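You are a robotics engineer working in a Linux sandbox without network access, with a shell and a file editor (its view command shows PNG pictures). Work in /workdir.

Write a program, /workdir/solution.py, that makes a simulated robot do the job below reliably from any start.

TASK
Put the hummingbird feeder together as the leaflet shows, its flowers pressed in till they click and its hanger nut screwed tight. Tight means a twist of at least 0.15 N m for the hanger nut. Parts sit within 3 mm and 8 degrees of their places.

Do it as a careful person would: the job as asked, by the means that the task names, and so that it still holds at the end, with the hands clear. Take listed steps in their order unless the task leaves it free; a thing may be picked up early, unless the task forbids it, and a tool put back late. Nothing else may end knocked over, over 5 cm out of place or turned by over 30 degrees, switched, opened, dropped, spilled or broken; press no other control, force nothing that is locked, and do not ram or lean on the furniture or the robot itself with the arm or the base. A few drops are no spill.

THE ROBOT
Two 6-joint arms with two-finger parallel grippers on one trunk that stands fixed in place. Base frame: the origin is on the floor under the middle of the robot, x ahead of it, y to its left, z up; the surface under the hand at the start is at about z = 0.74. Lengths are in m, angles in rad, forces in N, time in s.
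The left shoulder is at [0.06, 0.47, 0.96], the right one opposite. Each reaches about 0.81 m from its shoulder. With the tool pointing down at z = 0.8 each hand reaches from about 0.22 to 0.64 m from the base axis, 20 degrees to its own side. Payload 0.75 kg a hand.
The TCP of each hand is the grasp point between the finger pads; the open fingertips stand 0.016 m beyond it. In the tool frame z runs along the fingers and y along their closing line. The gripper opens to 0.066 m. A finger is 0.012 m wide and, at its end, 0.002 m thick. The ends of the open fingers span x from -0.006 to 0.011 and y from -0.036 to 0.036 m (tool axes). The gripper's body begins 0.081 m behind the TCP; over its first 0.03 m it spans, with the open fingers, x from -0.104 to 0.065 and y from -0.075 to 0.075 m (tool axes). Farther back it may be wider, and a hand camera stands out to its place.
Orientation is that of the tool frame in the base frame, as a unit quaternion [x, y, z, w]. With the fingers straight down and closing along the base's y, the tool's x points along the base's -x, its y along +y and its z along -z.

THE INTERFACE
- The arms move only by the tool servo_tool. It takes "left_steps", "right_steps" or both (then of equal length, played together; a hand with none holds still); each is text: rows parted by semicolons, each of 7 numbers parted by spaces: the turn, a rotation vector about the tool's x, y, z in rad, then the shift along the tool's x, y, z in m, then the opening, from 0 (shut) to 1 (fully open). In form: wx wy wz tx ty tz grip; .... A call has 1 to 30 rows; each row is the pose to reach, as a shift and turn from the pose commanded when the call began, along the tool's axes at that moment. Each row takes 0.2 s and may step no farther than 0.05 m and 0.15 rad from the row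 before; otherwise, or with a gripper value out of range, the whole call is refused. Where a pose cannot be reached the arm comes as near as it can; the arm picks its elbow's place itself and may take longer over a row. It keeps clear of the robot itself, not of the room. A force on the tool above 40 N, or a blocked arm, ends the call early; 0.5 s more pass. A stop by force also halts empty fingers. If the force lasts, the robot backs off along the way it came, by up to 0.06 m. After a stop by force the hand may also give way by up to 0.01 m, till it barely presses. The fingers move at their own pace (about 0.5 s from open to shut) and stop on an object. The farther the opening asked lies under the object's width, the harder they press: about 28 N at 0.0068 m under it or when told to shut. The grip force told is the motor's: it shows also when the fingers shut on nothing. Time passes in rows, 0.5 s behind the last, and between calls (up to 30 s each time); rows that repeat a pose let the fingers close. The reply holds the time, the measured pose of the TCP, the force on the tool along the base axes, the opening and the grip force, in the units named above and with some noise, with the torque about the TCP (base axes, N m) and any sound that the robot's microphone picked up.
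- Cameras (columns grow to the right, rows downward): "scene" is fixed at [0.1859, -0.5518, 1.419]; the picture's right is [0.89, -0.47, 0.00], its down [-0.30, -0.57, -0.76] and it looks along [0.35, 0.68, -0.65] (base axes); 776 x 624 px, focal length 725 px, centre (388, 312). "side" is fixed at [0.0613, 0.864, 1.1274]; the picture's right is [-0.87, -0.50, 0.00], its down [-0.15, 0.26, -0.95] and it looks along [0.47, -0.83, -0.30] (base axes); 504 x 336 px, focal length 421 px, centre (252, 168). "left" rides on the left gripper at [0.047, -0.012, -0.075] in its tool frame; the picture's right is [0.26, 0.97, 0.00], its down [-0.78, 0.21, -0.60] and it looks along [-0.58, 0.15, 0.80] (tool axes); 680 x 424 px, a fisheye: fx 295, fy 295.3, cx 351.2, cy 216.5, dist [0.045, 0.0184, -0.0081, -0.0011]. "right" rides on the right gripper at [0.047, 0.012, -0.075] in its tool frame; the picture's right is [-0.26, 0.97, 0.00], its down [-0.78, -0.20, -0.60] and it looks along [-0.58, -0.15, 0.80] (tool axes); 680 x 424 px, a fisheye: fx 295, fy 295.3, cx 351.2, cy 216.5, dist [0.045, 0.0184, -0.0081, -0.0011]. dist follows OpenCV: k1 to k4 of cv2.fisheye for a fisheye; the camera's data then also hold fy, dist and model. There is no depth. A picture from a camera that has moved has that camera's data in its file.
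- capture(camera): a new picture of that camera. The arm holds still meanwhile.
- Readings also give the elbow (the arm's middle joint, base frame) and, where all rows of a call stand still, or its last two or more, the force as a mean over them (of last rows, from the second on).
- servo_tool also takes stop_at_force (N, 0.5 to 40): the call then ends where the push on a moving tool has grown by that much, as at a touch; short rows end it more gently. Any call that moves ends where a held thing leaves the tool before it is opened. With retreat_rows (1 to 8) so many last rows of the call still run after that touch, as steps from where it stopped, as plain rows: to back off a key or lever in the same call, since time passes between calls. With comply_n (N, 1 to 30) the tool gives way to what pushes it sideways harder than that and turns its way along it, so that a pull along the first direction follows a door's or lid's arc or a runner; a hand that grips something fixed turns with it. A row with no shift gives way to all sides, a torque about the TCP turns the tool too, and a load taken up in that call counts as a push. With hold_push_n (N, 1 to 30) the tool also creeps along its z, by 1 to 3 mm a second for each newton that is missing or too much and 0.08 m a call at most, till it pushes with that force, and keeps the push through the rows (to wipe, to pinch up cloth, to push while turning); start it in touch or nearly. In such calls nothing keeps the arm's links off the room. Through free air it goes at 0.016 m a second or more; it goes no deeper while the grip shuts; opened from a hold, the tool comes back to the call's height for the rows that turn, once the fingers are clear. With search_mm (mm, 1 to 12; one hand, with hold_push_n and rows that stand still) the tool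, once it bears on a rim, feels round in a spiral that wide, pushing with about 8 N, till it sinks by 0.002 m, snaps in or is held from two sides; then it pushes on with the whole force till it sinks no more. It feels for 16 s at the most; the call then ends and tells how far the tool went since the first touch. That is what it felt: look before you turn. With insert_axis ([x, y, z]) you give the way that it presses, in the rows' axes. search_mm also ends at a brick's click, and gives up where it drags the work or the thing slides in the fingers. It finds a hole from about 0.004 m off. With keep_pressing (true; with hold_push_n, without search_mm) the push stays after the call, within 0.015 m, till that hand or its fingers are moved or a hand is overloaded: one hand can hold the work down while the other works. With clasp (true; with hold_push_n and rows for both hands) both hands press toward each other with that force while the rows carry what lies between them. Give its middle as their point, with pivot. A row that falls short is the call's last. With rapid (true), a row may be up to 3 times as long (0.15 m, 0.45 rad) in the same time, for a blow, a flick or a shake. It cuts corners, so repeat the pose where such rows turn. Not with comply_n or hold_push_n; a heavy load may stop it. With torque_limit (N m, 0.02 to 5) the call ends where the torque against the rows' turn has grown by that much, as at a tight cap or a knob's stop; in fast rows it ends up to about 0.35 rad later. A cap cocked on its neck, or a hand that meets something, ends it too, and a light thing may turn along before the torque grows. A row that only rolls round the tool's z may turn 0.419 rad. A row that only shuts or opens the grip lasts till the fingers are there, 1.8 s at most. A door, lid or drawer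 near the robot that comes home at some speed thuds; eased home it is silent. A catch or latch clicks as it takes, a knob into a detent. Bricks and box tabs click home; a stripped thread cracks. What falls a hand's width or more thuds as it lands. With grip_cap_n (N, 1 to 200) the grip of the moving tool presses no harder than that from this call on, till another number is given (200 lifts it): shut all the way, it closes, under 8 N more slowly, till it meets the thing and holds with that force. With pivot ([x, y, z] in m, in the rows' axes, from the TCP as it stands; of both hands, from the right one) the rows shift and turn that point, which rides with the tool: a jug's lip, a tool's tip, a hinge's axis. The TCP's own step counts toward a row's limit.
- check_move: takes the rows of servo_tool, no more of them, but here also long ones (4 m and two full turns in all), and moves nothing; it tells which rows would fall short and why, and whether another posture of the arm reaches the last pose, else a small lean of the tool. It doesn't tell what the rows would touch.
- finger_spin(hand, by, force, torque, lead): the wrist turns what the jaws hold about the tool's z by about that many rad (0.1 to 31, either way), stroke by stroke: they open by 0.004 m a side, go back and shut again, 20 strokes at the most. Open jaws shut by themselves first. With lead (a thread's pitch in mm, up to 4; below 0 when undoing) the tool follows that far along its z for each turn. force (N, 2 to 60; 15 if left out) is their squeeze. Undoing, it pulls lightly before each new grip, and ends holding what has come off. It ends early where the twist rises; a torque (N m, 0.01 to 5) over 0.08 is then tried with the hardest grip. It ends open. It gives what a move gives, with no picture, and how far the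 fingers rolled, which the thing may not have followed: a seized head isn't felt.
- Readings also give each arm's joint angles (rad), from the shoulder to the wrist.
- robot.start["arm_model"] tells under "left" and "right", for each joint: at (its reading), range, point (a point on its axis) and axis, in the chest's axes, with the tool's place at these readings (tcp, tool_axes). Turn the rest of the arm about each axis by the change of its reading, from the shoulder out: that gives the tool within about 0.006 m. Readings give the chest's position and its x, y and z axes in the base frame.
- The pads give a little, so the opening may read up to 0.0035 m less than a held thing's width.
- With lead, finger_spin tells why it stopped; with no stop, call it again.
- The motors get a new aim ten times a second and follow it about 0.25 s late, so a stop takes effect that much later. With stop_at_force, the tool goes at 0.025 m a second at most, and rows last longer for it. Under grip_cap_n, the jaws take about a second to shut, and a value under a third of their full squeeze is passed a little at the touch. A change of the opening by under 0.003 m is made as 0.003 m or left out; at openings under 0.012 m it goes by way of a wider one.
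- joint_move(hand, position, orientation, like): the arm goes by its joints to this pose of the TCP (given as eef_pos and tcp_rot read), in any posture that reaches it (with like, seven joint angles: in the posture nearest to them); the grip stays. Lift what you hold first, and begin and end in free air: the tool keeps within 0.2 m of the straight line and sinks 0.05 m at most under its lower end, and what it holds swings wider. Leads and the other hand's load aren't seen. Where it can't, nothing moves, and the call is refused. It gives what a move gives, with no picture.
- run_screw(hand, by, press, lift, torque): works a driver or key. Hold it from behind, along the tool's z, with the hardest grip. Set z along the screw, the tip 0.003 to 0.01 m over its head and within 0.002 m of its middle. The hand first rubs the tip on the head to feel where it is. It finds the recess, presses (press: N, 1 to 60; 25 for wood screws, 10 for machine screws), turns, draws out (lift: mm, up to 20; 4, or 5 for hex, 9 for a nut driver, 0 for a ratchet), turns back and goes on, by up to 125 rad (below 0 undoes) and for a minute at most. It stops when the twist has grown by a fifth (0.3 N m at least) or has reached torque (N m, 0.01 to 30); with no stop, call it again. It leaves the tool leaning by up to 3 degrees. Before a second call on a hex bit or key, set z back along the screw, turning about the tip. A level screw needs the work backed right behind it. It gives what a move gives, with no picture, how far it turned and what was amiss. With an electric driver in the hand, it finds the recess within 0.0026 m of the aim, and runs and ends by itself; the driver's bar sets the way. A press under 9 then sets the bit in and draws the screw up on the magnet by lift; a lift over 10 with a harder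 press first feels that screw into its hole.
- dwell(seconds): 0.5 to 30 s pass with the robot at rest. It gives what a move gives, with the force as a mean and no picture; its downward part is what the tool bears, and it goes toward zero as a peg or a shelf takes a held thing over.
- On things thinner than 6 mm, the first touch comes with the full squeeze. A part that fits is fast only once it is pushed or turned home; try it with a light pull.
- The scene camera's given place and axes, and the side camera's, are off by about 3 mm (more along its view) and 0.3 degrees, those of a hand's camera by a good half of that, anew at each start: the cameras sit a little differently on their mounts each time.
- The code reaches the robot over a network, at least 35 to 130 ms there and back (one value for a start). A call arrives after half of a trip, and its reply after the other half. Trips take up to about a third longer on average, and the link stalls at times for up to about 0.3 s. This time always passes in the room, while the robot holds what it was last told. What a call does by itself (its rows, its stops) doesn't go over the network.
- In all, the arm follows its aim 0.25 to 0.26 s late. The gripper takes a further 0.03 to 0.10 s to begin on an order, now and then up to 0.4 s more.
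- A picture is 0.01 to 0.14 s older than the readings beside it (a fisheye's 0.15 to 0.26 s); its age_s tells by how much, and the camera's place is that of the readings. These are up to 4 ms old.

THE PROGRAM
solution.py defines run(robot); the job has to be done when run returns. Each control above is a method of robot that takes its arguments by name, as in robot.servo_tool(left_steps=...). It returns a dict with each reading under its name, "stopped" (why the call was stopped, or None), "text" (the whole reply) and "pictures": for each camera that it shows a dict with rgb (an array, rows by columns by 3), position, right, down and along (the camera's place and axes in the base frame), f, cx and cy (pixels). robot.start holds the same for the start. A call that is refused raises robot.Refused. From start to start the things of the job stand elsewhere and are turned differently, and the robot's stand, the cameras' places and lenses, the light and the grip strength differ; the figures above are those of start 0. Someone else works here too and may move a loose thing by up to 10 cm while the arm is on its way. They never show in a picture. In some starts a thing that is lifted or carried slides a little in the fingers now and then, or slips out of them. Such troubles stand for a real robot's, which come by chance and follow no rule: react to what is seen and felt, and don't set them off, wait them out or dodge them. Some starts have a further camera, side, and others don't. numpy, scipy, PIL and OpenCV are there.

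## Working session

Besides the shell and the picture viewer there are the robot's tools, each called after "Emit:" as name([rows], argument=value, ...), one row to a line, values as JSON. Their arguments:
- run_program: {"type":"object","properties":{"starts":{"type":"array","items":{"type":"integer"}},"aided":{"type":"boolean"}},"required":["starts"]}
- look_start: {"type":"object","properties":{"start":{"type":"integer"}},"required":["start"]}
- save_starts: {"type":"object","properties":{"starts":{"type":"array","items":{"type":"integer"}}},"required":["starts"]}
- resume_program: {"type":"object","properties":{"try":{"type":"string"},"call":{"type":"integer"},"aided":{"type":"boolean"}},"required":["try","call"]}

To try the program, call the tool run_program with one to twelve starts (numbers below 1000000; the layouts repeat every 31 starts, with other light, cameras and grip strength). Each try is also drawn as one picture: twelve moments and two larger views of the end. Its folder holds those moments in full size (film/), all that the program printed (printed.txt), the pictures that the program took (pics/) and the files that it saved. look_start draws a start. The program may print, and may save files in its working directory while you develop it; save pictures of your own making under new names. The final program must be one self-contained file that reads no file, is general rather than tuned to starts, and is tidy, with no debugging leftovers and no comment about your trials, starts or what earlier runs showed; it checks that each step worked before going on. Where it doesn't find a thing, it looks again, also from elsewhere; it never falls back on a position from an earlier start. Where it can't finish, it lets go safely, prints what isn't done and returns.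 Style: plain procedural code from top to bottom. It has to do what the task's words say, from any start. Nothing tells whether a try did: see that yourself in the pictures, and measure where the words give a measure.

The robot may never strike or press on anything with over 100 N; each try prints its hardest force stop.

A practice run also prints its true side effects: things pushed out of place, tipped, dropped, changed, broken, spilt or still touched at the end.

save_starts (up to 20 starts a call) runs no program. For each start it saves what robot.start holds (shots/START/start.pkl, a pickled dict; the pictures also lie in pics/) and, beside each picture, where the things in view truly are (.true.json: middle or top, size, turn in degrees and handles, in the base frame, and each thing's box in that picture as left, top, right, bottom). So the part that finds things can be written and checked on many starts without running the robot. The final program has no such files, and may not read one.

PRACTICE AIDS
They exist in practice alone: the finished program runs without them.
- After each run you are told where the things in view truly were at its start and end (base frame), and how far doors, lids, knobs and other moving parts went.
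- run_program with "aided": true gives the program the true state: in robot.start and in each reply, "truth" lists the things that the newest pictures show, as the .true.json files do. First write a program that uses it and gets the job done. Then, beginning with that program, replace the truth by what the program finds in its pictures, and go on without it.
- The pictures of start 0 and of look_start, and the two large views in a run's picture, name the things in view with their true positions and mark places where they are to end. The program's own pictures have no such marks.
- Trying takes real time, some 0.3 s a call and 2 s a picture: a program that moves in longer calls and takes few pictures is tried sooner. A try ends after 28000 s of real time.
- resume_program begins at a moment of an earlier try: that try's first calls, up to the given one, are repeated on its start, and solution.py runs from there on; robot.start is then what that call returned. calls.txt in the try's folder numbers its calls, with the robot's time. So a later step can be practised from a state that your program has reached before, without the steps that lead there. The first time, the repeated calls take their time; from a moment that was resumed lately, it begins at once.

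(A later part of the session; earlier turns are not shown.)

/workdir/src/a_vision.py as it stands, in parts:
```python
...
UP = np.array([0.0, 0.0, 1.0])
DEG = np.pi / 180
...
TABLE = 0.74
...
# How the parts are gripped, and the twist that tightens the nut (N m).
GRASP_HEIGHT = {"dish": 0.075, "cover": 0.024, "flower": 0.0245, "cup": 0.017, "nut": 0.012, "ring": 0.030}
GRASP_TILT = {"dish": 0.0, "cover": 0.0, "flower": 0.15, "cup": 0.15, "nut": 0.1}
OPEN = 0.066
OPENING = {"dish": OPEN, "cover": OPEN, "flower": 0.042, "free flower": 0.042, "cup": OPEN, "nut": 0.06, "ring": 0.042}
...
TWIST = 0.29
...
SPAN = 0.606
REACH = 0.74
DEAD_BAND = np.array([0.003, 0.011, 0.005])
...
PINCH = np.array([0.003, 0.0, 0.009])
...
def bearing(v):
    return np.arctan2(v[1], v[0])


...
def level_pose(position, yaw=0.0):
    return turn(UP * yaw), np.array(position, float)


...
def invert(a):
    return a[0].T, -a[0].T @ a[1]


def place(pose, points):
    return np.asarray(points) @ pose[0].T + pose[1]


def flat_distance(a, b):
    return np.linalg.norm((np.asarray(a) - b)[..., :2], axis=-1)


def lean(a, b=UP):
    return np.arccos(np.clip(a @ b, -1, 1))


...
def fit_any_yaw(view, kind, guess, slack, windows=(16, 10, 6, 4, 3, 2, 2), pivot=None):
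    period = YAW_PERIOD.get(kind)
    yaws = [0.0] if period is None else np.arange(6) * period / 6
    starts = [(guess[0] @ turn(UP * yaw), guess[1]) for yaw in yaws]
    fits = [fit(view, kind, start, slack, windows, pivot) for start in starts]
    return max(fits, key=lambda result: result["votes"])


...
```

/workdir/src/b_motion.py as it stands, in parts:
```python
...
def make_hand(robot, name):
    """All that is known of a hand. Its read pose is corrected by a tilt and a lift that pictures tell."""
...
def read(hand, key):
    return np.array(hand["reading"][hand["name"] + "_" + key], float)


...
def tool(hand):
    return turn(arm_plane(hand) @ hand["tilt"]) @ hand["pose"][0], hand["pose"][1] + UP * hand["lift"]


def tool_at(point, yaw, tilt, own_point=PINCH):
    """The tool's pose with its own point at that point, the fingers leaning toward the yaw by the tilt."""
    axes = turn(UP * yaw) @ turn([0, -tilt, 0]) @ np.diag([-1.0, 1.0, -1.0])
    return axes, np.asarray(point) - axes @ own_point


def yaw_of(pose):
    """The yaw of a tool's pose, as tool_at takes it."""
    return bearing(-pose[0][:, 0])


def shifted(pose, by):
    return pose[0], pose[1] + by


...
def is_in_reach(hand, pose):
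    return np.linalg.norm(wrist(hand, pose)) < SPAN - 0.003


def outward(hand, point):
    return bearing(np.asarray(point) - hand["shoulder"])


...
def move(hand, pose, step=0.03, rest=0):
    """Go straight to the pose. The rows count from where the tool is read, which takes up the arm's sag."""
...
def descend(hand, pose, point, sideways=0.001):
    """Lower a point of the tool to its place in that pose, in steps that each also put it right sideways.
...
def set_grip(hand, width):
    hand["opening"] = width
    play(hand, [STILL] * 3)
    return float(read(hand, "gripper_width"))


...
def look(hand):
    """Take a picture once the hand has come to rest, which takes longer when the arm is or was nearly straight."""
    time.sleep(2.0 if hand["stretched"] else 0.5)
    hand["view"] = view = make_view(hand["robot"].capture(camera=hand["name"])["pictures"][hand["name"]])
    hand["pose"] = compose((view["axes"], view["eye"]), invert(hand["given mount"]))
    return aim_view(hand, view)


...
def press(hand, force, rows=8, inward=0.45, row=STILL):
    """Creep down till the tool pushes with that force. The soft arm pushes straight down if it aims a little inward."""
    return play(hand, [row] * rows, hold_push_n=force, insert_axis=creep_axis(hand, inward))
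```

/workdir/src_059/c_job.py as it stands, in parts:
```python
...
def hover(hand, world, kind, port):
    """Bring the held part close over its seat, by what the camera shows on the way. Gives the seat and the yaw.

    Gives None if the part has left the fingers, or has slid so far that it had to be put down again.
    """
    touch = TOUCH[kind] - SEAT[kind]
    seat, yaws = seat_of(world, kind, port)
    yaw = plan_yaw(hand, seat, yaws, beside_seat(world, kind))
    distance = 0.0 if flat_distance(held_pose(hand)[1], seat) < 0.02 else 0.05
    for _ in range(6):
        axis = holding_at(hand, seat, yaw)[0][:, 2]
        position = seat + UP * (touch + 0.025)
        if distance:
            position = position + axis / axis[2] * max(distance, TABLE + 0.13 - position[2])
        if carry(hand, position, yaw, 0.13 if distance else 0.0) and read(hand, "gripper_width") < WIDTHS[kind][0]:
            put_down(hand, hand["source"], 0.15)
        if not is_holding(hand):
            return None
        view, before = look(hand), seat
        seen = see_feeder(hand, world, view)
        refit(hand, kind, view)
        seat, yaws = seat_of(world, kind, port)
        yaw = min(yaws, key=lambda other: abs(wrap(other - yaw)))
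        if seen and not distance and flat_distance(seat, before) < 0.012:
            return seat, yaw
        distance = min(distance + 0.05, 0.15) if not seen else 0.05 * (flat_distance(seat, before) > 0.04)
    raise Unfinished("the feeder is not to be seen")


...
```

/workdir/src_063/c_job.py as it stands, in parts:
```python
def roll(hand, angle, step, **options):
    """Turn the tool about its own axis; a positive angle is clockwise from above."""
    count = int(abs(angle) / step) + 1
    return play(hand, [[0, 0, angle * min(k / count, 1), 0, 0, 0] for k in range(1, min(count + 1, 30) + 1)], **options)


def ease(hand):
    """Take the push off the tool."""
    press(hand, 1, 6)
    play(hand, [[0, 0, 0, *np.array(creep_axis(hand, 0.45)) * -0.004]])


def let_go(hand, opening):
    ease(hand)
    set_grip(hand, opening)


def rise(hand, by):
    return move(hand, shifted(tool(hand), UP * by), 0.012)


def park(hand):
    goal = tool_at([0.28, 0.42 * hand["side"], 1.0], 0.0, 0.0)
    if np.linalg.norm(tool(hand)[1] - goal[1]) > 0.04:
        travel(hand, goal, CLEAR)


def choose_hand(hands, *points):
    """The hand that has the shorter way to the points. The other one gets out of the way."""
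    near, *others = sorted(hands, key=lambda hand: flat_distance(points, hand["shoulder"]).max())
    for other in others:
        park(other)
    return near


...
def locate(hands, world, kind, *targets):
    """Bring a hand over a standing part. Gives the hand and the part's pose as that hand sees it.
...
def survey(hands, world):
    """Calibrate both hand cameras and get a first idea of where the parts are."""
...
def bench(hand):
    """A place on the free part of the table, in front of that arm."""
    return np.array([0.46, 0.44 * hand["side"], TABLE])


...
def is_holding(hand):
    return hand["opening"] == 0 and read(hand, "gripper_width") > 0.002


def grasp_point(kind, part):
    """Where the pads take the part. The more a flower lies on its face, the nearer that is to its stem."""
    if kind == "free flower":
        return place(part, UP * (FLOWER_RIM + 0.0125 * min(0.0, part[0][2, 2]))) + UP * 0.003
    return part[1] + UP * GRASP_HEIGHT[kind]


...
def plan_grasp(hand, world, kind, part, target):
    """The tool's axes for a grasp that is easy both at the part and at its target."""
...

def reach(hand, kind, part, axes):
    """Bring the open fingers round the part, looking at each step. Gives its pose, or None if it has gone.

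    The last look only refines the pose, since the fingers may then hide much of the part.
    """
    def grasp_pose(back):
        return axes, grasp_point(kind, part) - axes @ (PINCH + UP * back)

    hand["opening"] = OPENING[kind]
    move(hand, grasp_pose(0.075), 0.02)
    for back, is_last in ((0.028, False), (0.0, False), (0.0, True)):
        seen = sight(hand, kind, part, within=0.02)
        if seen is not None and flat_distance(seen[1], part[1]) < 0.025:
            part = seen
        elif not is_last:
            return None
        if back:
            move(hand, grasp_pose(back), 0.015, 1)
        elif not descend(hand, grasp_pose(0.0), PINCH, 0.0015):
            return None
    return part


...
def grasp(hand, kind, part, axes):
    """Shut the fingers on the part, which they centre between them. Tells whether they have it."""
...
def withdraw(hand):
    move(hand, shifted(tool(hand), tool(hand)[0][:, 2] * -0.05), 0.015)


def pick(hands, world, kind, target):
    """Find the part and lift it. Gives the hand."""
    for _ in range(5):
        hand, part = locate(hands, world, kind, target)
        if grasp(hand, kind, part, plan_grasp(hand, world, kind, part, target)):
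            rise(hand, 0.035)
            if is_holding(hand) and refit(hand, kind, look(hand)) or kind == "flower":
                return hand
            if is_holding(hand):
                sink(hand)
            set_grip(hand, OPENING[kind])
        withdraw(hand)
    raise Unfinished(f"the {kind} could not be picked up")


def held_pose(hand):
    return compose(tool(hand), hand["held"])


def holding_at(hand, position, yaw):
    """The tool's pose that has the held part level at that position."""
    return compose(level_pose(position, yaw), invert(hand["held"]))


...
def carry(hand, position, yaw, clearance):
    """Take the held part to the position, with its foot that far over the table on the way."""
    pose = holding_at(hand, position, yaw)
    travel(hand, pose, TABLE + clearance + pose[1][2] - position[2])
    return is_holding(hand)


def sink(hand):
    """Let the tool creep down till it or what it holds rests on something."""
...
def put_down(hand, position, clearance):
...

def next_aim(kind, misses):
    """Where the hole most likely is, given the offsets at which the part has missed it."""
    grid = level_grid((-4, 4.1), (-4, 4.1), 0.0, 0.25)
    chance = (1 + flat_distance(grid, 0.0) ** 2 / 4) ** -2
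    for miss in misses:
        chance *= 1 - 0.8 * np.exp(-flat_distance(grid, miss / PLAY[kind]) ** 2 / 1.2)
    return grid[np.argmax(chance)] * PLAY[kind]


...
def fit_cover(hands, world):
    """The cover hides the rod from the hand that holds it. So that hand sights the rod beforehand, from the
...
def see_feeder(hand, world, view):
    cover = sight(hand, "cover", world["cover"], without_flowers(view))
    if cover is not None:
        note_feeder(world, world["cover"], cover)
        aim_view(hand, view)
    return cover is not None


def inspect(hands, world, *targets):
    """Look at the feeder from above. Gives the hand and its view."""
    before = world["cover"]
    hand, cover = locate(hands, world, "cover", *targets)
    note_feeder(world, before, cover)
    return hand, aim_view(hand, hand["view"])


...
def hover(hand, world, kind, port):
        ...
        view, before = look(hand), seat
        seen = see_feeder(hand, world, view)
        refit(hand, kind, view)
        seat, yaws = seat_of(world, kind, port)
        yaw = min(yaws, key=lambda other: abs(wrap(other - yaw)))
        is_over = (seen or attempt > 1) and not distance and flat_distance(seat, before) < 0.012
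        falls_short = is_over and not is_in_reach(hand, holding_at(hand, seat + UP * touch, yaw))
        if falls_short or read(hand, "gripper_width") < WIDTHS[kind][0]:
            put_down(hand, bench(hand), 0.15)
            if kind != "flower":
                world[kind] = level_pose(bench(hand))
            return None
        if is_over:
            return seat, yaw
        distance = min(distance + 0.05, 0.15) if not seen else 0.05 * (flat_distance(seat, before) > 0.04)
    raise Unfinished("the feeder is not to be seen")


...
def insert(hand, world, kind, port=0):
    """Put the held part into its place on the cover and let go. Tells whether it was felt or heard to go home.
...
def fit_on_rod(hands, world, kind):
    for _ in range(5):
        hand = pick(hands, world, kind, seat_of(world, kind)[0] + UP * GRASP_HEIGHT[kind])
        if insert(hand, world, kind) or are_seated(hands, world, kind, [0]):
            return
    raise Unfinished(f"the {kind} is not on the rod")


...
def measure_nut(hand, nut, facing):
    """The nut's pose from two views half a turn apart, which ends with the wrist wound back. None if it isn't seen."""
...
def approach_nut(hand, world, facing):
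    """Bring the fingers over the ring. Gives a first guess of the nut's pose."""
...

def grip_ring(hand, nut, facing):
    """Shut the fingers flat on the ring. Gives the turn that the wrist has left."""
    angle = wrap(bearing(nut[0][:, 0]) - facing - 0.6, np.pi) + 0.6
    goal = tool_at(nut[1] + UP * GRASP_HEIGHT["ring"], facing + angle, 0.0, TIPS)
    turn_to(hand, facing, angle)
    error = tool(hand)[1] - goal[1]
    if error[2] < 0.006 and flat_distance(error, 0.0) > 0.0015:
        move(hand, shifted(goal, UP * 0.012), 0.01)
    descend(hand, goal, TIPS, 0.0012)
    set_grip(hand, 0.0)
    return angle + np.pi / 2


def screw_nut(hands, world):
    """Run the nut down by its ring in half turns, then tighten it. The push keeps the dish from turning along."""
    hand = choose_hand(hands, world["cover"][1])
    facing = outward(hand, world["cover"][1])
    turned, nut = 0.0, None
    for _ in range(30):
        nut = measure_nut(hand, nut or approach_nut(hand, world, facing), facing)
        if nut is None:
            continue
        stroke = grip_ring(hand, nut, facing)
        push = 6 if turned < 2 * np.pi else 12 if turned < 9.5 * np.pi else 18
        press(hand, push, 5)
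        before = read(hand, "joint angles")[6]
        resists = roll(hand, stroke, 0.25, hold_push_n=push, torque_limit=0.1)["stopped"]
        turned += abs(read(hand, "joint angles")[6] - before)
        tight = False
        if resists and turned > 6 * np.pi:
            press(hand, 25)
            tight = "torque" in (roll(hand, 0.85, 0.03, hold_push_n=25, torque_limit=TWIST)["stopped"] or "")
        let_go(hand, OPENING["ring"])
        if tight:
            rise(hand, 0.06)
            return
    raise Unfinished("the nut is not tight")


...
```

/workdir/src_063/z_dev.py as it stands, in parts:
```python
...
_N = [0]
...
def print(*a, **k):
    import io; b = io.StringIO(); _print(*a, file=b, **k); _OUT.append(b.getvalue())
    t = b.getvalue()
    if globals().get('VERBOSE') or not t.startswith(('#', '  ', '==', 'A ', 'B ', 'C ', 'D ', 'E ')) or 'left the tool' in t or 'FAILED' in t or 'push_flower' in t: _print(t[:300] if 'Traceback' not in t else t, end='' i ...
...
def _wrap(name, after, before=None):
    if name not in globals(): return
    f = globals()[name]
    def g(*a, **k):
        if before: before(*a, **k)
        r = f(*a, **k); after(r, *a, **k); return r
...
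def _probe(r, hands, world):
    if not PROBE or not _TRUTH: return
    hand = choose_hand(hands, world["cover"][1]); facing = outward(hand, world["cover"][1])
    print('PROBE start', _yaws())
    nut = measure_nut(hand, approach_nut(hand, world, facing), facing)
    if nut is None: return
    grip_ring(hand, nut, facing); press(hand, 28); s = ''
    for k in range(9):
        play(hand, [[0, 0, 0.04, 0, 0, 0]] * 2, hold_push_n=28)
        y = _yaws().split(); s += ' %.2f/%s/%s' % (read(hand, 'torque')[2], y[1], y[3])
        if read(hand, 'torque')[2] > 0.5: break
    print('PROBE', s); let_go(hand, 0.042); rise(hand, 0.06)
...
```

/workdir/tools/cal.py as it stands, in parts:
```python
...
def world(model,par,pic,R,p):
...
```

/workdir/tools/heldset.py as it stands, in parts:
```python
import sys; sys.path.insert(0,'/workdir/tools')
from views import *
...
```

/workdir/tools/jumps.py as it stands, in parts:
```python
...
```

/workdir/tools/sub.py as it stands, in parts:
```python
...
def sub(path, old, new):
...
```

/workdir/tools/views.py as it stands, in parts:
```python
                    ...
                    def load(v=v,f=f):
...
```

View /workdir/view/m.png

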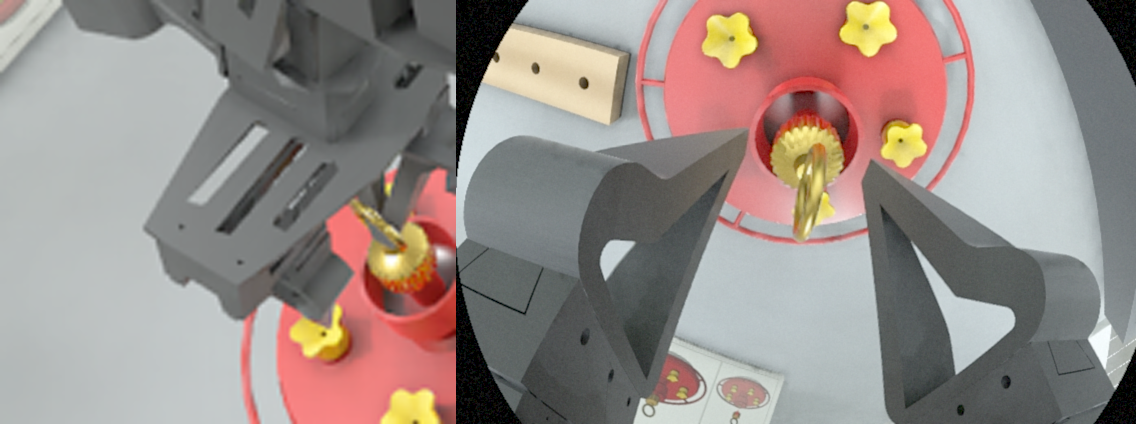

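```bash
cd /workdir; timeout 300 python3 tools/jumps.py 02[789] 03 040 05[2-7] 061 </dev/null | cut -c1-260; cat > /tmp/w.py <<'E'
import pickle,glob,numpy as np
for run in sorted(glob.glob('/workdir/runs/05[68]_start*')):
    log=pickle.load(open(run+'/log.pkl','rb')); s=''
    for i,(k,a,e) in enumerate(log):
        if 'torque_limit' in a:
            n='left' if 'left_steps' in a else 'right'
            j=i-2
            s+=' %.1f>%.1f(%.0f)'%(log[j][2][n+'_gripper_width']*1e3,e[n+'_gripper_width']*1e3,(e[n+'_eef_pos'][2]-log[j][2][n+'_eef_pos'][2])*1e3)
    print(run[-3:],s)
E
timeout 100 python3 /tmp/w.py </dev/null
```

```text
027_start0 14  | 44 stroke 2 r [-1. -4.] grip0.00 w41.7>3.1  | 74 stroke 4 r [-2. -3.] grip0.00 w42.1>3.1 
028_start1 0 
028_start2 0 
028_start3 14 
028_start4 0 
029_start1 30  | 630 stroke 23 l [-3. -4.] grip0.00 w3.2>3.2 6 | 680 stroke 27 l [4. 0.] grip0.00 w0.0>0.0 6 | 694 stroke 28 l [4. 0.] grip0.00 w2.2>0.0 6 | 720 stroke 30 l [ 4. -1.] grip0.00 w0.0>0.0 6 | 723 stroke 30 l [-1.  4.] grip0.64 w0.0>41.9 
029_start2 30  | 336 stroke 0 l [1. 4.] grip0.00 w41.8>3.3  | 338 stroke 1 l [ 0. -5.] grip0.00 w3.3>3.3 6 | 471 stroke 12 l [-1. -4.] grip0.00 w3.3>3.3 6 | 500 stroke 14 l [5. 1.] grip0.00 w0.0>0.0 6 | 558 stroke 18 l [-3. -4.] grip0.00 w3.0>3.3 6 | 572 strok
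029_start4 30  | 529 stroke 14 l [ 1. -4.] grip0.00 w3.1>3.2 6 | 543 stroke 15 l [-3. -3.] grip0.00 w2.7>2.9 6 | 559 stroke 16 l [ 3. -3.] grip0.00 w3.0>3.0 6 | 575 stroke 17 l [ 5. -1.] grip0.00 w3.0>2.9 6 | 591 stroke 18 l [ 4. -1.] grip0.00 w0.0>0.0 6 | 593
029_start5 30  | 395 stroke 0 l [ 2. -3.] grip0.00 w2.9>2.9 6 | 631 stroke 16 l [4. 1.] grip0.00 w0.0>0.0 6 | 664 stroke 18 l [ 1. -5.] grip0.00 w2.9>3.1 6 | 711 stroke 21 l [-1. -4.] grip0.00 w2.8>2.9 6 | 739 stroke 23 l [ 0. -4.] grip0.00 w2.9>3.1 6 | 767 st
030_start2 0 
031_start2 0 
032_start2 0 
033_start6 13 
033_start7 13  | 534 stroke 13 l [-2.  3.] grip0.64 w0.0>41.9 
033_start8 13  | 569 stroke 11 l [-1.  4.] grip0.64 w0.0>41.9 
033_start9 14 
034_start8 0 
035_start10 13 
035_start11 13 
035_start12 13 
035_start13 14  | 544 stroke 14 l [-3.  4.] grip0.64 w3.6>41.6 
035_start14 14  | 589 stroke 14 r [  0. -16.] grip0.64 w0.1>41.0 
035_start15 14 
035_start16 14 
035_start17 13  | 575 stroke 13 l [-5.  5.] grip0.64 w0.0>42.5 
036_start18 0 
036_start19 13 
037_start17 0 
038_start18 0 
039_start18 0 
040_start18 14 
040_start20 14 
052_start125 0 
053_start153 0 
054_start152 13  | 234 stroke 13 l [-12.  14.] grip0.64 w0.0>41.4 
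055_start153 0 
056_start130 0 
056_start131 0 
056_start132 0 
056_start133 0 
056_start134 0 
056_start135 0 
057_start130 13 
057_start133 14 
061_start161 0 
130  2.9>2.5(-1) 0.0>0.0(-1) 0.0>0.0(-1) 3.2>3.2(-1) 3.2>3.2(-1) 0.0>0.0(-1) 0.0>0.0(-2) 0.0>0.0(-1) 3.2>2.9(-1) 0.0>0.0(-1) 0.0>0.0(-1) 0.0>0.0(-2) 0.0>0.2(-0)
131  3.0>3.0(-0) 2.7>2.6(-1) 3.0>2.9(-1) 3.0>3.0(-1) 2.9>2.9(-1) 3.0>3.0(-1) 3.0>3.0(-1) 2.9>2.9(-1) 3.0>3.0(-1) 3.0>3.0(-1) 3.0>3.0(-1) 2.9>3.0(-2) 3.0>3.2(-3) 3.2>3.4(-0)
132  0.1>0.1(-0) 3.1>3.1(-1) 3.0>3.0(-1) 3.1>3.1(-1) 2.8>2.8(-1) 0.0>0.0(-1) 2.8>2.8(-1) 2.9>2.8(-1) 0.0>0.0(-1) 3.0>3.0(-1) 0.0>0.0(-1) 2.8>2.9(-1) 0.0>0.0(-1) 0.0>0.1(-0)
133  2.5>0.0(1) 0.0>0.0(-0) 0.0>0.0(-1) 2.8>3.0(-1) 0.0>0.0(-1) 0.0>0.0(-1) 0.2>0.0(-1) 0.0>0.0(-1) 0.0>0.0(-1) 0.0>0.0(-1) 0.0>0.0(-1) 0.0>0.0(-2) 0.0>0.0(-0) 0.0>0.0(0)
134  3.1>3.1(-1) 3.1>3.1(-1) 3.1>3.1(-1) 3.1>3.1(-1) 2.6>2.6(-1) 3.1>3.1(-1) 3.1>3.1(-1) 3.1>3.1(-1) 2.9>2.6(-1) 2.9>2.9(-1) 2.6>2.9(-2) 3.1>3.1(-1) 3.1>3.4(-2)
135  0.0>0.0(-1) 3.1>3.1(0) 2.3>0.0(-1) 0.0>0.0(-1) 2.6>2.6(-1) 0.0>0.0(-1) 0.3>0.0(-2) 2.6>2.6(-1) 2.9>2.9(-1) 0.0>0.0(-2) 2.3>0.0(-1) 2.9>2.9(-1) 0.0>0.0(-0) 0.0>0.0(1)
136  2.7>3.0(-1) 0.0>0.0(-1) 3.0>3.0(-1) 0.0>0.0(-1) 0.0>0.0(-1) 2.7>3.0(-1) 3.0>3.0(-1) 3.0>3.0(-1) 0.0>0.0(-1) 3.0>3.0(-0) 3.0>3.0(-3) 3.0>3.2(-3) 3.2>3.8(1)
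137  0.0>0.0(-1) 3.0>3.0(-0) 2.7>2.7(-1) 2.7>2.7(-1) 3.0>3.0(-1) 3.0>3.0(-1) 3.0>3.0(-1) 0.0>0.0(-1) 2.7>2.3(-1) 3.0>3.0(-1) 2.7>2.7(-1) 0.0>0.0(-1) 0.0>0.0(-0)
138  3.0>3.0(-0) 2.5>0.0(-0) 3.0>3.0(-1) 2.9>2.7(-1) 0.0>0.0(-1) 0.0>0.0(-1) 2.5>0.0(-1) 0.0>0.0(-1) 0.0>0.0(-1) 0.0>0.0(-1) 0.0>0.0(-1) 0.0>0.0(-1) 0.0>0.0(-1) 0.0>0.2(0)
139  3.0>3.0(-1) 0.0>0.0(-0) 3.0>3.0(-1) 3.0>3.0(-0) 3.0>3.0(-1) 3.0>3.0(-1) 2.9>2.9(-1) 2.9>2.9(-1) 2.9>2.9(-1) 2.9>2.9(-1) 2.9>2.9(-1) 3.0>3.2(-1) 3.2>3.4(0)
140  0.0>0.0(-1) 3.2>3.2(-1) 2.8>2.8(-1) 0.4>0.0(-2) 2.8>3.0(-1) 0.2>0.0(-3) 2.8>2.8(-1) 0.0>0.0(-1) 3.0>3.0(-1) 0.0>0.0(-1) 3.0>3.0(-3) 0.0>0.0(-3) 2.8>2.8(-0) 2.8>3.2(-4)
141  3.0>3.0(-1) 3.0>3.0(-1) 3.0>3.0(-1) 3.0>3.0(-1) 3.0>3.0(-1) 3.0>3.0(-1) 3.0>3.3(-1) 3.0>3.0(-1) 3.0>3.0(-1) 2.6>3.0(-1) 3.0>3.0(-1) 3.0>3.0(-1) 3.0>3.7(-0)
```

```bash
cd /workdir; cat > /tmp/w2.py <<'E'
import pickle,glob,re,numpy as np
from scipy.spatial.transform import Rotation as R
rows=[]
for run in sorted(glob.glob('/workdir/runs/05[0678]_start*')+glob.glob('/workdir/runs/048_start*')):
    try: log=pickle.load(open(run+'/log.pkl','rb'))
    except Exception: continue
    T=open(run+'/dev.txt').read().split('\n'); nut=None
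    for l in T:
        m=re.match(r'#(\d+)  nut \[(.*?)\] yaw (\d+)',l)
        if m: nut=np.array(m[2].split(),float); ny=float(m[3])
        m=re.match(r'#(\d+)   roll (\S+) j7 \S+ z(\S+) ',l)
        if m and nut is not None:
            i=int(m[1]); a=log[i][1]
            if a.get('torque_limit')!=0.1: continue
            n='left' if 'left_steps' in a else 'right'
            g=log[i-2][2]; lift=float(m[3])-log[i][2][n+'_eef_pos'][2]*1e3
            A=R.from_quat(g[n+'_tcp_rot']).as_matrix(); tcp=np.array(g[n+'_eef_pos'])*1e3+[0,0,lift]
            d=A.T@(nut-tcp)
            dz=tcp[2]-16-nut[2]
            rows.append((int(run.split('start')[1]),g[n+'_gripper_width']*1e3,log[i][2][n+'_gripper_width']*1e3,dz,*(A.T@((nut-tcp)*[1,1,0]))[:2],g[n+'_gripper_force'],n=='left'))
r=np.array(rows); z=r[:,2]<1.5; print(len(r),'zero',z.mean())
for k,name in ((3,'tip height over foot'),(4,'x'),(5,'y'),(6,'grip force'),(7,'left')):
    q=np.unique(np.percentile(r[:,k],np.linspace(0,100,7)))
    print(name,' '.join('[%.1f,%.1f]:%.2f'%(a,b,z[(r[:,k]>=a)&(r[:,k]<=b)].mean()) for a,b in zip(q,q[1:])))
print('per run');print(' '.join('%d:%.1f/g%.0f/h%.1f'%(n,z[r[:,0]==n].mean(),r[r[:,0]==n,6].mean(),r[r[:,0]==n,3].mean()) for n in np.unique(r[:,0])))
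# within-run
for k,name in ((3,'h'),(4,'x'),(5,'y')):
    c=np.array([x[k]-r[r[:,0]==x[0],k].mean() for x in r]); zz=np.array([zi-z[r[:,0]==x[0]].mean() for x,zi in zip(r,z)])
    print('within',name,'sd %.2f corr %.2f'%(c.std(),np.corrcoef(c,zz)[0,1]))
print(np.histogram(r[:,1],[-1,.5,1.5,2.2,2.45,2.65,2.85,3.05,3.4,5])[0])
E
timeout 200 python3 /tmp/w2.py </dev/null
```

```text
289 zero 0.3806228373702422
tip height over foot [26.1,28.4]:0.00 [28.4,28.9]:0.04 [28.9,29.5]:0.27 [29.5,29.9]:0.44 [29.9,30.4]:0.60 [30.4,32.0]:0.96
x [-2.1,-0.8]:0.12 [-0.8,-0.4]:0.16 [-0.4,0.0]:0.33 [0.0,0.4]:0.41 [0.4,0.9]:0.35 [0.9,2.9]:0.90
y [-2.7,-0.9]:0.27 [-0.9,-0.5]:0.41 [-0.5,-0.2]:0.35 [-0.2,0.1]:0.39 [0.1,0.4]:0.35 [0.4,1.7]:0.52
grip force [20.2,28.1]:0.39 [28.1,32.3]:0.67 [32.3,32.8]:0.36 [32.8,33.0]:0.38 [33.0,33.2]:0.33 [33.2,33.8]:0.11
left [0.0,1.0]:0.38
per run
118:0.2/g33/h29.4 119:0.2/g33/h29.2 120:0.2/g22/h29.6 123:0.1/g33/h29.2 124:0.0/g28/h29.5 126:0.5/g33/h29.5 127:0.8/g32/h29.6 128:0.3/g33/h28.9 129:0.4/g32/h29.5 130:0.6/g25/h29.6 131:0.0/g33/h29.2 132:0.4/g30/h29.5 133:0.9/g32/h29.8 134:0.0/g33/h29.1 135:0.6/g33/h29.4 136:0.3/g32/h29.3 137:0.2/g33/h29.9 138:0.8/g33/h29.2 139:0.1/g33/h29.3 140:0.5/g33/h28.9 141:0.0/g33/h29.2
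within h sd 0.98 corr 0.74
within x sd 0.82 corr 0.52
within y sd 0.74 corr 0.18
[96  0  0  7 12 37 82 55  0]
```

```bash
cd /workdir; cat > /tmp/edit.py <<'E'
import sys; sys.path.insert(0,'/workdir/tools')
from sub import *
sub(A,'REACH = 0.74','REACH = 0.795')
sub(A,'"ring": 0.030}','"ring": 0.0275}')
sub(C,'''def reach(hand, kind, part, axes):''','''def plan_stretch(hand, kind, part):
    """The tool's axes for the least slanting grasp that gets to a distant part."""
    for tilt in np.arange(45, 59, 2.5) * DEG:
        pose = tool_at(grasp_point(kind, part), outward(hand, part[1]), tilt)
        if is_in_reach(hand, pose):
            break
    return pose[0]


def reach(hand, kind, part, axes):''')
sub(C,'''        return axes, grasp_point(kind, part) - axes @ (PINCH + UP * back)

    hand["opening"] = OPENING[kind]
''','''        return axes, grasp_point(kind, part) + UP * 0.005 * is_slanting - axes @ (PINCH + UP * back)

    is_slanting = kind in ("cup", "nut") and lean(-axes[:, 2]) > 42 * DEG
    hand["opening"] = OPENING[kind]
''')
sub(C,'''    """Find the part and lift it. Gives the hand."""
    for _ in range(5):
        hand, part = locate(hands, world, kind, target)
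        if grasp(hand, kind, part, plan_grasp(hand, world, kind, part, target)):
''','''    """Find the part and lift it. Gives the hand. A part at the arm's full stretch is first fetched nearer."""
    for _ in range(6):
        hand, part = locate(hands, world, kind, target)
        if kind in ("cup", "nut") and flat_distance(part[1], hand["shoulder"]) > 0.72:
            if grasp(hand, kind, part, plan_stretch(hand, kind, part)):
                set_aside(hand, world, kind)
        elif grasp(hand, kind, part, plan_grasp(hand, world, kind, part, target)):
''')
sub(C,'''def next_aim(kind, misses):''','''def set_aside(hand, world, kind):
    """Put the held part down where it is easy to grasp anew."""
    put_down(hand, bench(hand), 0.15)
    if kind != "flower":
        world[kind] = level_pose(bench(hand))


def next_aim(kind, misses):''')
sub(C,'''            put_down(hand, bench(hand), 0.15)
            if kind != "flower":
                world[kind] = level_pose(bench(hand))
            return None
''','''            set_aside(hand, world, kind)
            return None
''')
sub(C,'''def grip_ring(hand, nut, facing):
    """Shut the fingers flat on the ring. Gives the turn that the wrist has left."""''','''def grip_ring(hand, nut, facing, height):
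    """Shut the fingers flat on the ring, their tips that high over the nut's foot. Gives the turn the wrist has left."""'''.replace("Gives the turn the wrist has left","Gives the wrist's free turn"))
sub(C,'''nut[1] + UP * GRASP_HEIGHT["ring"], facing + angle''','''nut[1] + UP * height, facing + angle''')
sub(C,'''    """Run the nut down by its ring in half turns, then tighten it. The push keeps the dish from turning along."""''',
'''    """Run the nut down by its ring in half turns, then tighten it. The push keeps the dish from turning along.

    For the hard twist the fingertips have to clamp the ring's lower arc: shut in its hole, they could catch in it.
    """''')
sub(C,'''    turned, nut = 0.0, None
''','''    turned, nut, height = 0.0, None, GRASP_HEIGHT["ring"]
''')
sub(C,'stroke = grip_ring(hand, nut, facing)','stroke = grip_ring(hand, nut, facing, height)')
sub(C,'''        if resists and turned > 6 * np.pi:
''','''        if not is_holding(hand):
            height = max(height - 0.001, GRASP_HEIGHT["ring"] - 0.003)
        elif resists and turned > 6 * np.pi:
''')
sub('/workdir/src/z_dev.py','grip_ring(hand, nut, facing);','grip_ring(hand, nut, facing, 0.027);')
E
timeout 60 python3 /tmp/edit.py </dev/null
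timeout 60 python3 -c "
import json,glob
for n in (21,27,6):
    for f in glob.glob('/workdir/shots/%d/pics/*.true.json'%n):
        t=[t for t in json.load(open(f))['things'] if 'leaflet' in t['name']]
        if t: print(n,t[0]['centre'],t[0]['size'],t[0]['yaw']); break
" </dev/null
```

```text
(no output)
```

```bash
cd /workdir; cat > exp/e_far.py <<'E'


def put_far(hands, world, kind, far):
    global PINCH
    hand, part = locate(hands, world, kind, far)
    keep = PINCH
    if grasp(hand, kind, part, tool_at(part[1], outward(hand, part[1]), 57.5 * DEG)[0]):
        rise(hand, 0.07)
        yaw = outward(hand, far) - yaw_of(holding_at(hand, far, 0.0))
        carry(hand, far + UP * 0.02, yaw, 0.08)
        descend(hand, holding_at(hand, far + UP * 0.006, yaw), hand['held'][1], 0.004)
        sink(hand); ease(hand); set_grip(hand, OPEN); withdraw(hand)
        world[kind] = level_pose(far)
    print('F put far', kind, held_pose(hand)[1] * 1e3, 'joints', read(hand, 'joint angles'))


_wrap('grasp', lambda r, hand, kind, part, axes: kind in ('cup', 'nut') and print('F#%d grasp %s %s d%.3f tilt %.0f/%.0f w%.1f F%s joints %s' % (_N[0], kind, r, flat_distance(part[1], hand['shoulder']), lean(-axes[:, 2]) / DEG, lean(-tool(hand)[0][:, 2]) / DEG, read(hand, 'gripper_width') * 1e3, read(hand, 'contact_force'), read(hand, 'joint angles'))))
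_wrap('set_aside', lambda r, hand, world, kind: print('F#%d aside joints %s' % (_N[0], read(hand, 'joint angles'))))


def ring_off(hand, nut):
    view = look(hand)
    fits = [fit_any_yaw(view, 'nut', shifted(nut, tool(hand)[0][:, 1] * s), (0.1, 0.3, 0.01, 0.004), (20, 14, 10, 6, 4, 3, 2, 2)) for s in (0, -0.018, 0.018)]
    r = max(fits, key=lambda r: r['score'])
    return place(invert(tool(hand)), r['pose'][1] + UP * 0.037), r['score']


def cycles(hands, world, heights):
    hand = choose_hand(hands, world["cover"][1])
    facing = outward(hand, world["cover"][1])
    nut = None
    for h in heights:
        nut = measure_nut(hand, nut or approach_nut(hand, world, facing), facing)
        if nut is None: print('F no nut'); continue
        grip_ring(hand, nut, facing, h)
        press(hand, 18, 5); press(hand, 25)
        w0, j0 = read(hand, 'gripper_width'), read(hand, 'joint angles')[6]
        r = roll(hand, 0.85, 0.03, hold_push_n=25, torque_limit=TWIST)['stopped']
        w1, j1, g = read(hand, 'gripper_width'), read(hand, 'joint angles')[6], read(hand, 'gripper_force')
        let_go(hand, OPENING['ring'])
        off, sc = ring_off(hand, nut)
        print('F#%d cycle h%.1f w%.1f>%.1f g%.0f turn %.2f stop %s off %s sc %.2f' % (_N[0], h * 1e3, w0 * 1e3, w1 * 1e3, g, abs(j1 - j0), bool(r), off * 1e3, sc))
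        if abs(off[1]) > 0.008:
            nut = level_pose(place(tool(hand), off) - UP * 0.037, bearing(nut[0][:, 0]))
            for name in ('none', 'reverse', 'push', 'forward'):
                if name == 'reverse':
                    roll(hand, -0.3, 0.1); roll(hand, 0.3, 0.1)
                if name == 'push':
                    set_grip(hand, 0.0); roll(hand, -0.1, 0.05); set_grip(hand, 0.042)
                if name == 'forward':
                    move(hand, shifted(tool(hand), tool(hand)[0][:, 0] * 0.015), 0.005)
                low = tool(hand)
                rise(hand, 0.045)
                ok = see_feeder(hand, world, look(hand))
                print('F#%d  after %s feeder seen on table: %s Fz %.1f' % (_N[0], name, ok, read(hand, 'contact_force')[2]))
                if ok: break
                move(hand, low, 0.01)
            nut = None
            if not ok: return


def run(robot):
    hands = [make_hand(robot, name) for name in ("left", "right")]
    world = {"covered": False, "filled": []}
    try:
        survey(hands, world); fit_cover(hands, world)
        inspect(hands[:1], world); park(hands[0]); inspect(hands[1:], world)
        cup = locate(hands, world, 'cup')[1][1]
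        known = flat_distance(cup, [0.605, -0.048, 0]) < 0.012
        for kind in ('cup', 'nut'):
            put_far(hands, world, kind, np.array([0.69, -0.01 - 0.02 * (kind == 'nut'), TABLE] if known else [0.79, -0.31, TABLE]))
            fit_on_rod(hands, world, kind); print('F', kind, 'on')
        screw_nut(hands, world); print('F tight')
        cycles(hands, world, [0.0275] * 4 + [0.0315] * 6)
    except Unfinished as e:
        print('F unfinished', e)
    for hand in hands: park(hand)
E
./build.sh src/c_job.py exp/e_far.py; timeout 60 python3 /tmp/lint.py </dev/null | head -3
```

```text
1761 solution.py
unused globals {'_time', 'st', 'tr', 'load_state'}
put_far unused {'keep'}
print undefined {'io'}
```

Emit:
run_program(starts=[176,120,130])

```text
start 176: the program crashed; ended at 0 s after 0 calls; force stops 0; side effects: none; picture: runs/064_start176/film.png
truly, at the start (base frame, m): feeder dish middle [0.479, 0.095, 0.789], turned -101.0 degrees; feeder cover middle [0.402, 0.327, 0.755], turned -83.0 degrees; ant moat cup middle [0.605, -0.048, 0.754], turned -101.0 degrees; flower port middle [0.467, -0.097, 0.761], turned -83.0 degrees; flower port middle [0.473, -0.144, 0.761], turned -83.0 degrees; flower port middle [0.479, -0.19, 0.761], turned -83.0 degrees; flower port middle [0.485, -0.237, 0.761], turned -83.0 degrees; flower port middle [0.491, -0.284, 0.761], turned -83.0 degrees; hanger nut middle [0.573, -0.23, 0.766], turned -56.0 degrees; flower holder middle [0.479, -0.19, 0.749], turned -83.0 degrees
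truly, at the end (base frame, m): feeder dish middle [0.479, 0.095, 0.789], turned -101.0 degrees; feeder cover middle [0.402, 0.327, 0.755], turned -83.0 degrees; ant moat cup middle [0.605, -0.048, 0.754], turned -101.0 degrees; flower port middle [0.467, -0.097, 0.761], turned -83.0 degrees; flower port middle [0.473, -0.144, 0.761], turned -83.0 degrees; flower port middle [0.479, -0.19, 0.761], turned -83.0 degrees; flower port middle [0.485, -0.237, 0.761], turned -83.0 degrees; flower port middle [0.491, -0.284, 0.761], turned -83.0 degrees; hanger nut middle [0.573, -0.23, 0.766], turned -56.0 degrees; flower holder middle [0.479, -0.19, 0.749], turned -83.0 degrees
Traceback (most recent call last):
  File "solution.py", line 1575, in <module>
    _wrap('grasp', lambda r, hand, kind, part, axes: kind in ('cup', 'nut') and print('F#%d grasp %s %s d%.3f tilt %.0f/%.0f w%.1f F%s joints %s' % (_N[0], kind, r, flat_distance(part[1], hand['shoulder']), lean(-axes[:, 2]) / DEG, lean(-tool(hand)[0][:, 2]) / DEG, read(hand, 'gripper_width') * 1e3, read(hand, 'contact_force'), read(hand, 'joint angles'))))
    ^^^^^
NameError: name '_wrap' is not defined. Did you mean: 'wrap'?

start 120: the program crashed; ended at 0 s after 0 calls; force stops 0; side effects: none; picture: runs/064_start120/film.png
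truly, at the start (base frame, m): feeder dish middle [0.519, 0.103, 0.789], turned -61.0 degrees; feeder cover middle [0.501, 0.379, 0.755], turned -124.0 degrees; ant moat cup middle [0.606, -0.079, 0.754], turned -96.0 degrees; flower port middle [0.419, -0.079, 0.761], turned -123.0 degrees; flower port middle [0.394, -0.119, 0.761], turned -123.0 degrees; flower port middle [0.368, -0.158, 0.761], turned -123.0 degrees; flower port middle [0.343, -0.198, 0.761], turned -123.0 degrees; flower port middle [0.317, -0.237, 0.761], turned -123.0 degrees; hanger nut middle [0.49, -0.186, 0.766], turned -77.0 degrees; flower holder middle [0.368, -0.158, 0.749], turned -123.0 degrees
truly, at the end (base frame, m): feeder dish middle [0.519, 0.103, 0.789], turned -61.0 degrees; feeder cover middle [0.501, 0.379, 0.755], turned -124.0 degrees; ant moat cup middle [0.606, -0.079, 0.754], turned -96.0 degrees; flower port middle [0.419, -0.079, 0.761], turned -123.0 degrees; flower port middle [0.394, -0.119, 0.761], turned -123.0 degrees; flower port middle [0.368, -0.158, 0.761], turned -123.0 degrees; flower port middle [0.343, -0.198, 0.761], turned -123.0 degrees; flower port middle [0.317, -0.237, 0.761], turned -123.0 degrees; hanger nut middle [0.49, -0.186, 0.766], turned -77.0 degrees; flower holder middle [0.368, -0.158, 0.749], turned -123.0 degrees
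Traceback (most recent call last):
  File "solution.py", line 1575, in <module>
    _wrap('grasp', lambda r, hand, kind, part, axes: kind in ('cup', 'nut') and print('F#%d grasp %s %s d%.3f tilt %.0f/%.0f w%.1f F%s joints %s' % (_N[0], kind, r, flat_distance(part[1], hand['shoulder']), lean(-axes[:, 2]) / DEG, lean(-tool(hand)[0][:, 2]) / DEG, read(hand, 'gripper_width') * 1e3, read(hand, 'contact_force'), read(hand, 'joint angles'))))
    ^^^^^
NameError: name '_wrap' is not defined. Did you mean: 'wrap'?

start 130: the program crashed; ended at 0 s after 0 calls; force stops 0; side effects: none; picture: runs/064_start130/film.png
truly, at the start (base frame, m): feeder dish middle [0.521, 0.058, 0.789], turned -74.0 degrees; feeder cover middle [0.499, 0.366, 0.755], turned -69.0 degrees; ant moat cup middle [0.58, -0.104, 0.754], turned -103.0 degrees; flower port middle [0.45, -0.099, 0.761], turned -77.0 degrees; flower port middle [0.46, -0.145, 0.761], turned -77.0 degrees; flower port middle [0.47, -0.191, 0.761], turned -77.0 degrees; flower port middle [0.48, -0.237, 0.761], turned -77.0 degrees; flower port middle [0.491, -0.283, 0.761], turned -77.0 degrees; hanger nut middle [0.57, -0.176, 0.766], turned -62.0 degrees; flower holder middle [0.47, -0.191, 0.749], turned -77.0 degrees
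truly, at the end (base frame, m): feeder dish middle [0.521, 0.058, 0.789], turned -74.0 degrees; feeder cover middle [0.499, 0.366, 0.755], turned -69.0 degrees; ant moat cup middle [0.58, -0.104, 0.754], turned -103.0 degrees; flower port middle [0.45, -0.099, 0.761], turned -77.0 degrees; flower port middle [0.46, -0.145, 0.761], turned -77.0 degrees; flower port middle [0.47, -0.191, 0.761], turned -77.0 degrees; flower port middle [0.48, -0.237, 0.761], turned -77.0 degrees; flower port middle [0.491, -0.283, 0.761], turned -77.0 degrees; hanger nut middle [0.57, -0.176, 0.766], turned -62.0 degrees; flower holder middle [0.47, -0.191, 0.749], turned -77.0 degrees
Traceback (most recent call last):
  File "solution.py", line 1575, in <module>
    _wrap('grasp', lambda r, hand, kind, part, axes: kind in ('cup', 'nut') and print('F#%d grasp %s %s d%.3f tilt %.0f/%.0f w%.1f F%s joints %s' % (_N[0], kind, r, flat_distance(part[1], hand['shoulder']), lean(-axes[:, 2]) / DEG, lean(-tool(hand)[0][:, 2]) / DEG, read(hand, 'gripper_width') * 1e3, read(hand, 'contact_force'), read(hand, 'joint angles'))))
    ^^^^^
NameError: name '_wrap' is not defined. Did you mean: 'wrap'?
```

```bash
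cd /workdir; timeout 60 python3 - <<'E'
s=open('exp/e_far.py').read().split('\n')
w=[l for l in s if l.startswith('_wrap(')]
s=[l for l in s if not l.startswith('_wrap(')]
i=s.index('def run(robot):')
s[i+1:i+1]=['    '+l for l in w]
open('exp/e_far.py','w').write('\n'.join(s))
E
./build.sh src/c_job.py exp/e_far.py; timeout 60 python3 -c "import runpy; print(runpy.run_path('solution.py')['run'])" </dev/null
```

```text
1761 solution.py
<function run at 0x7f258e28c860>
```

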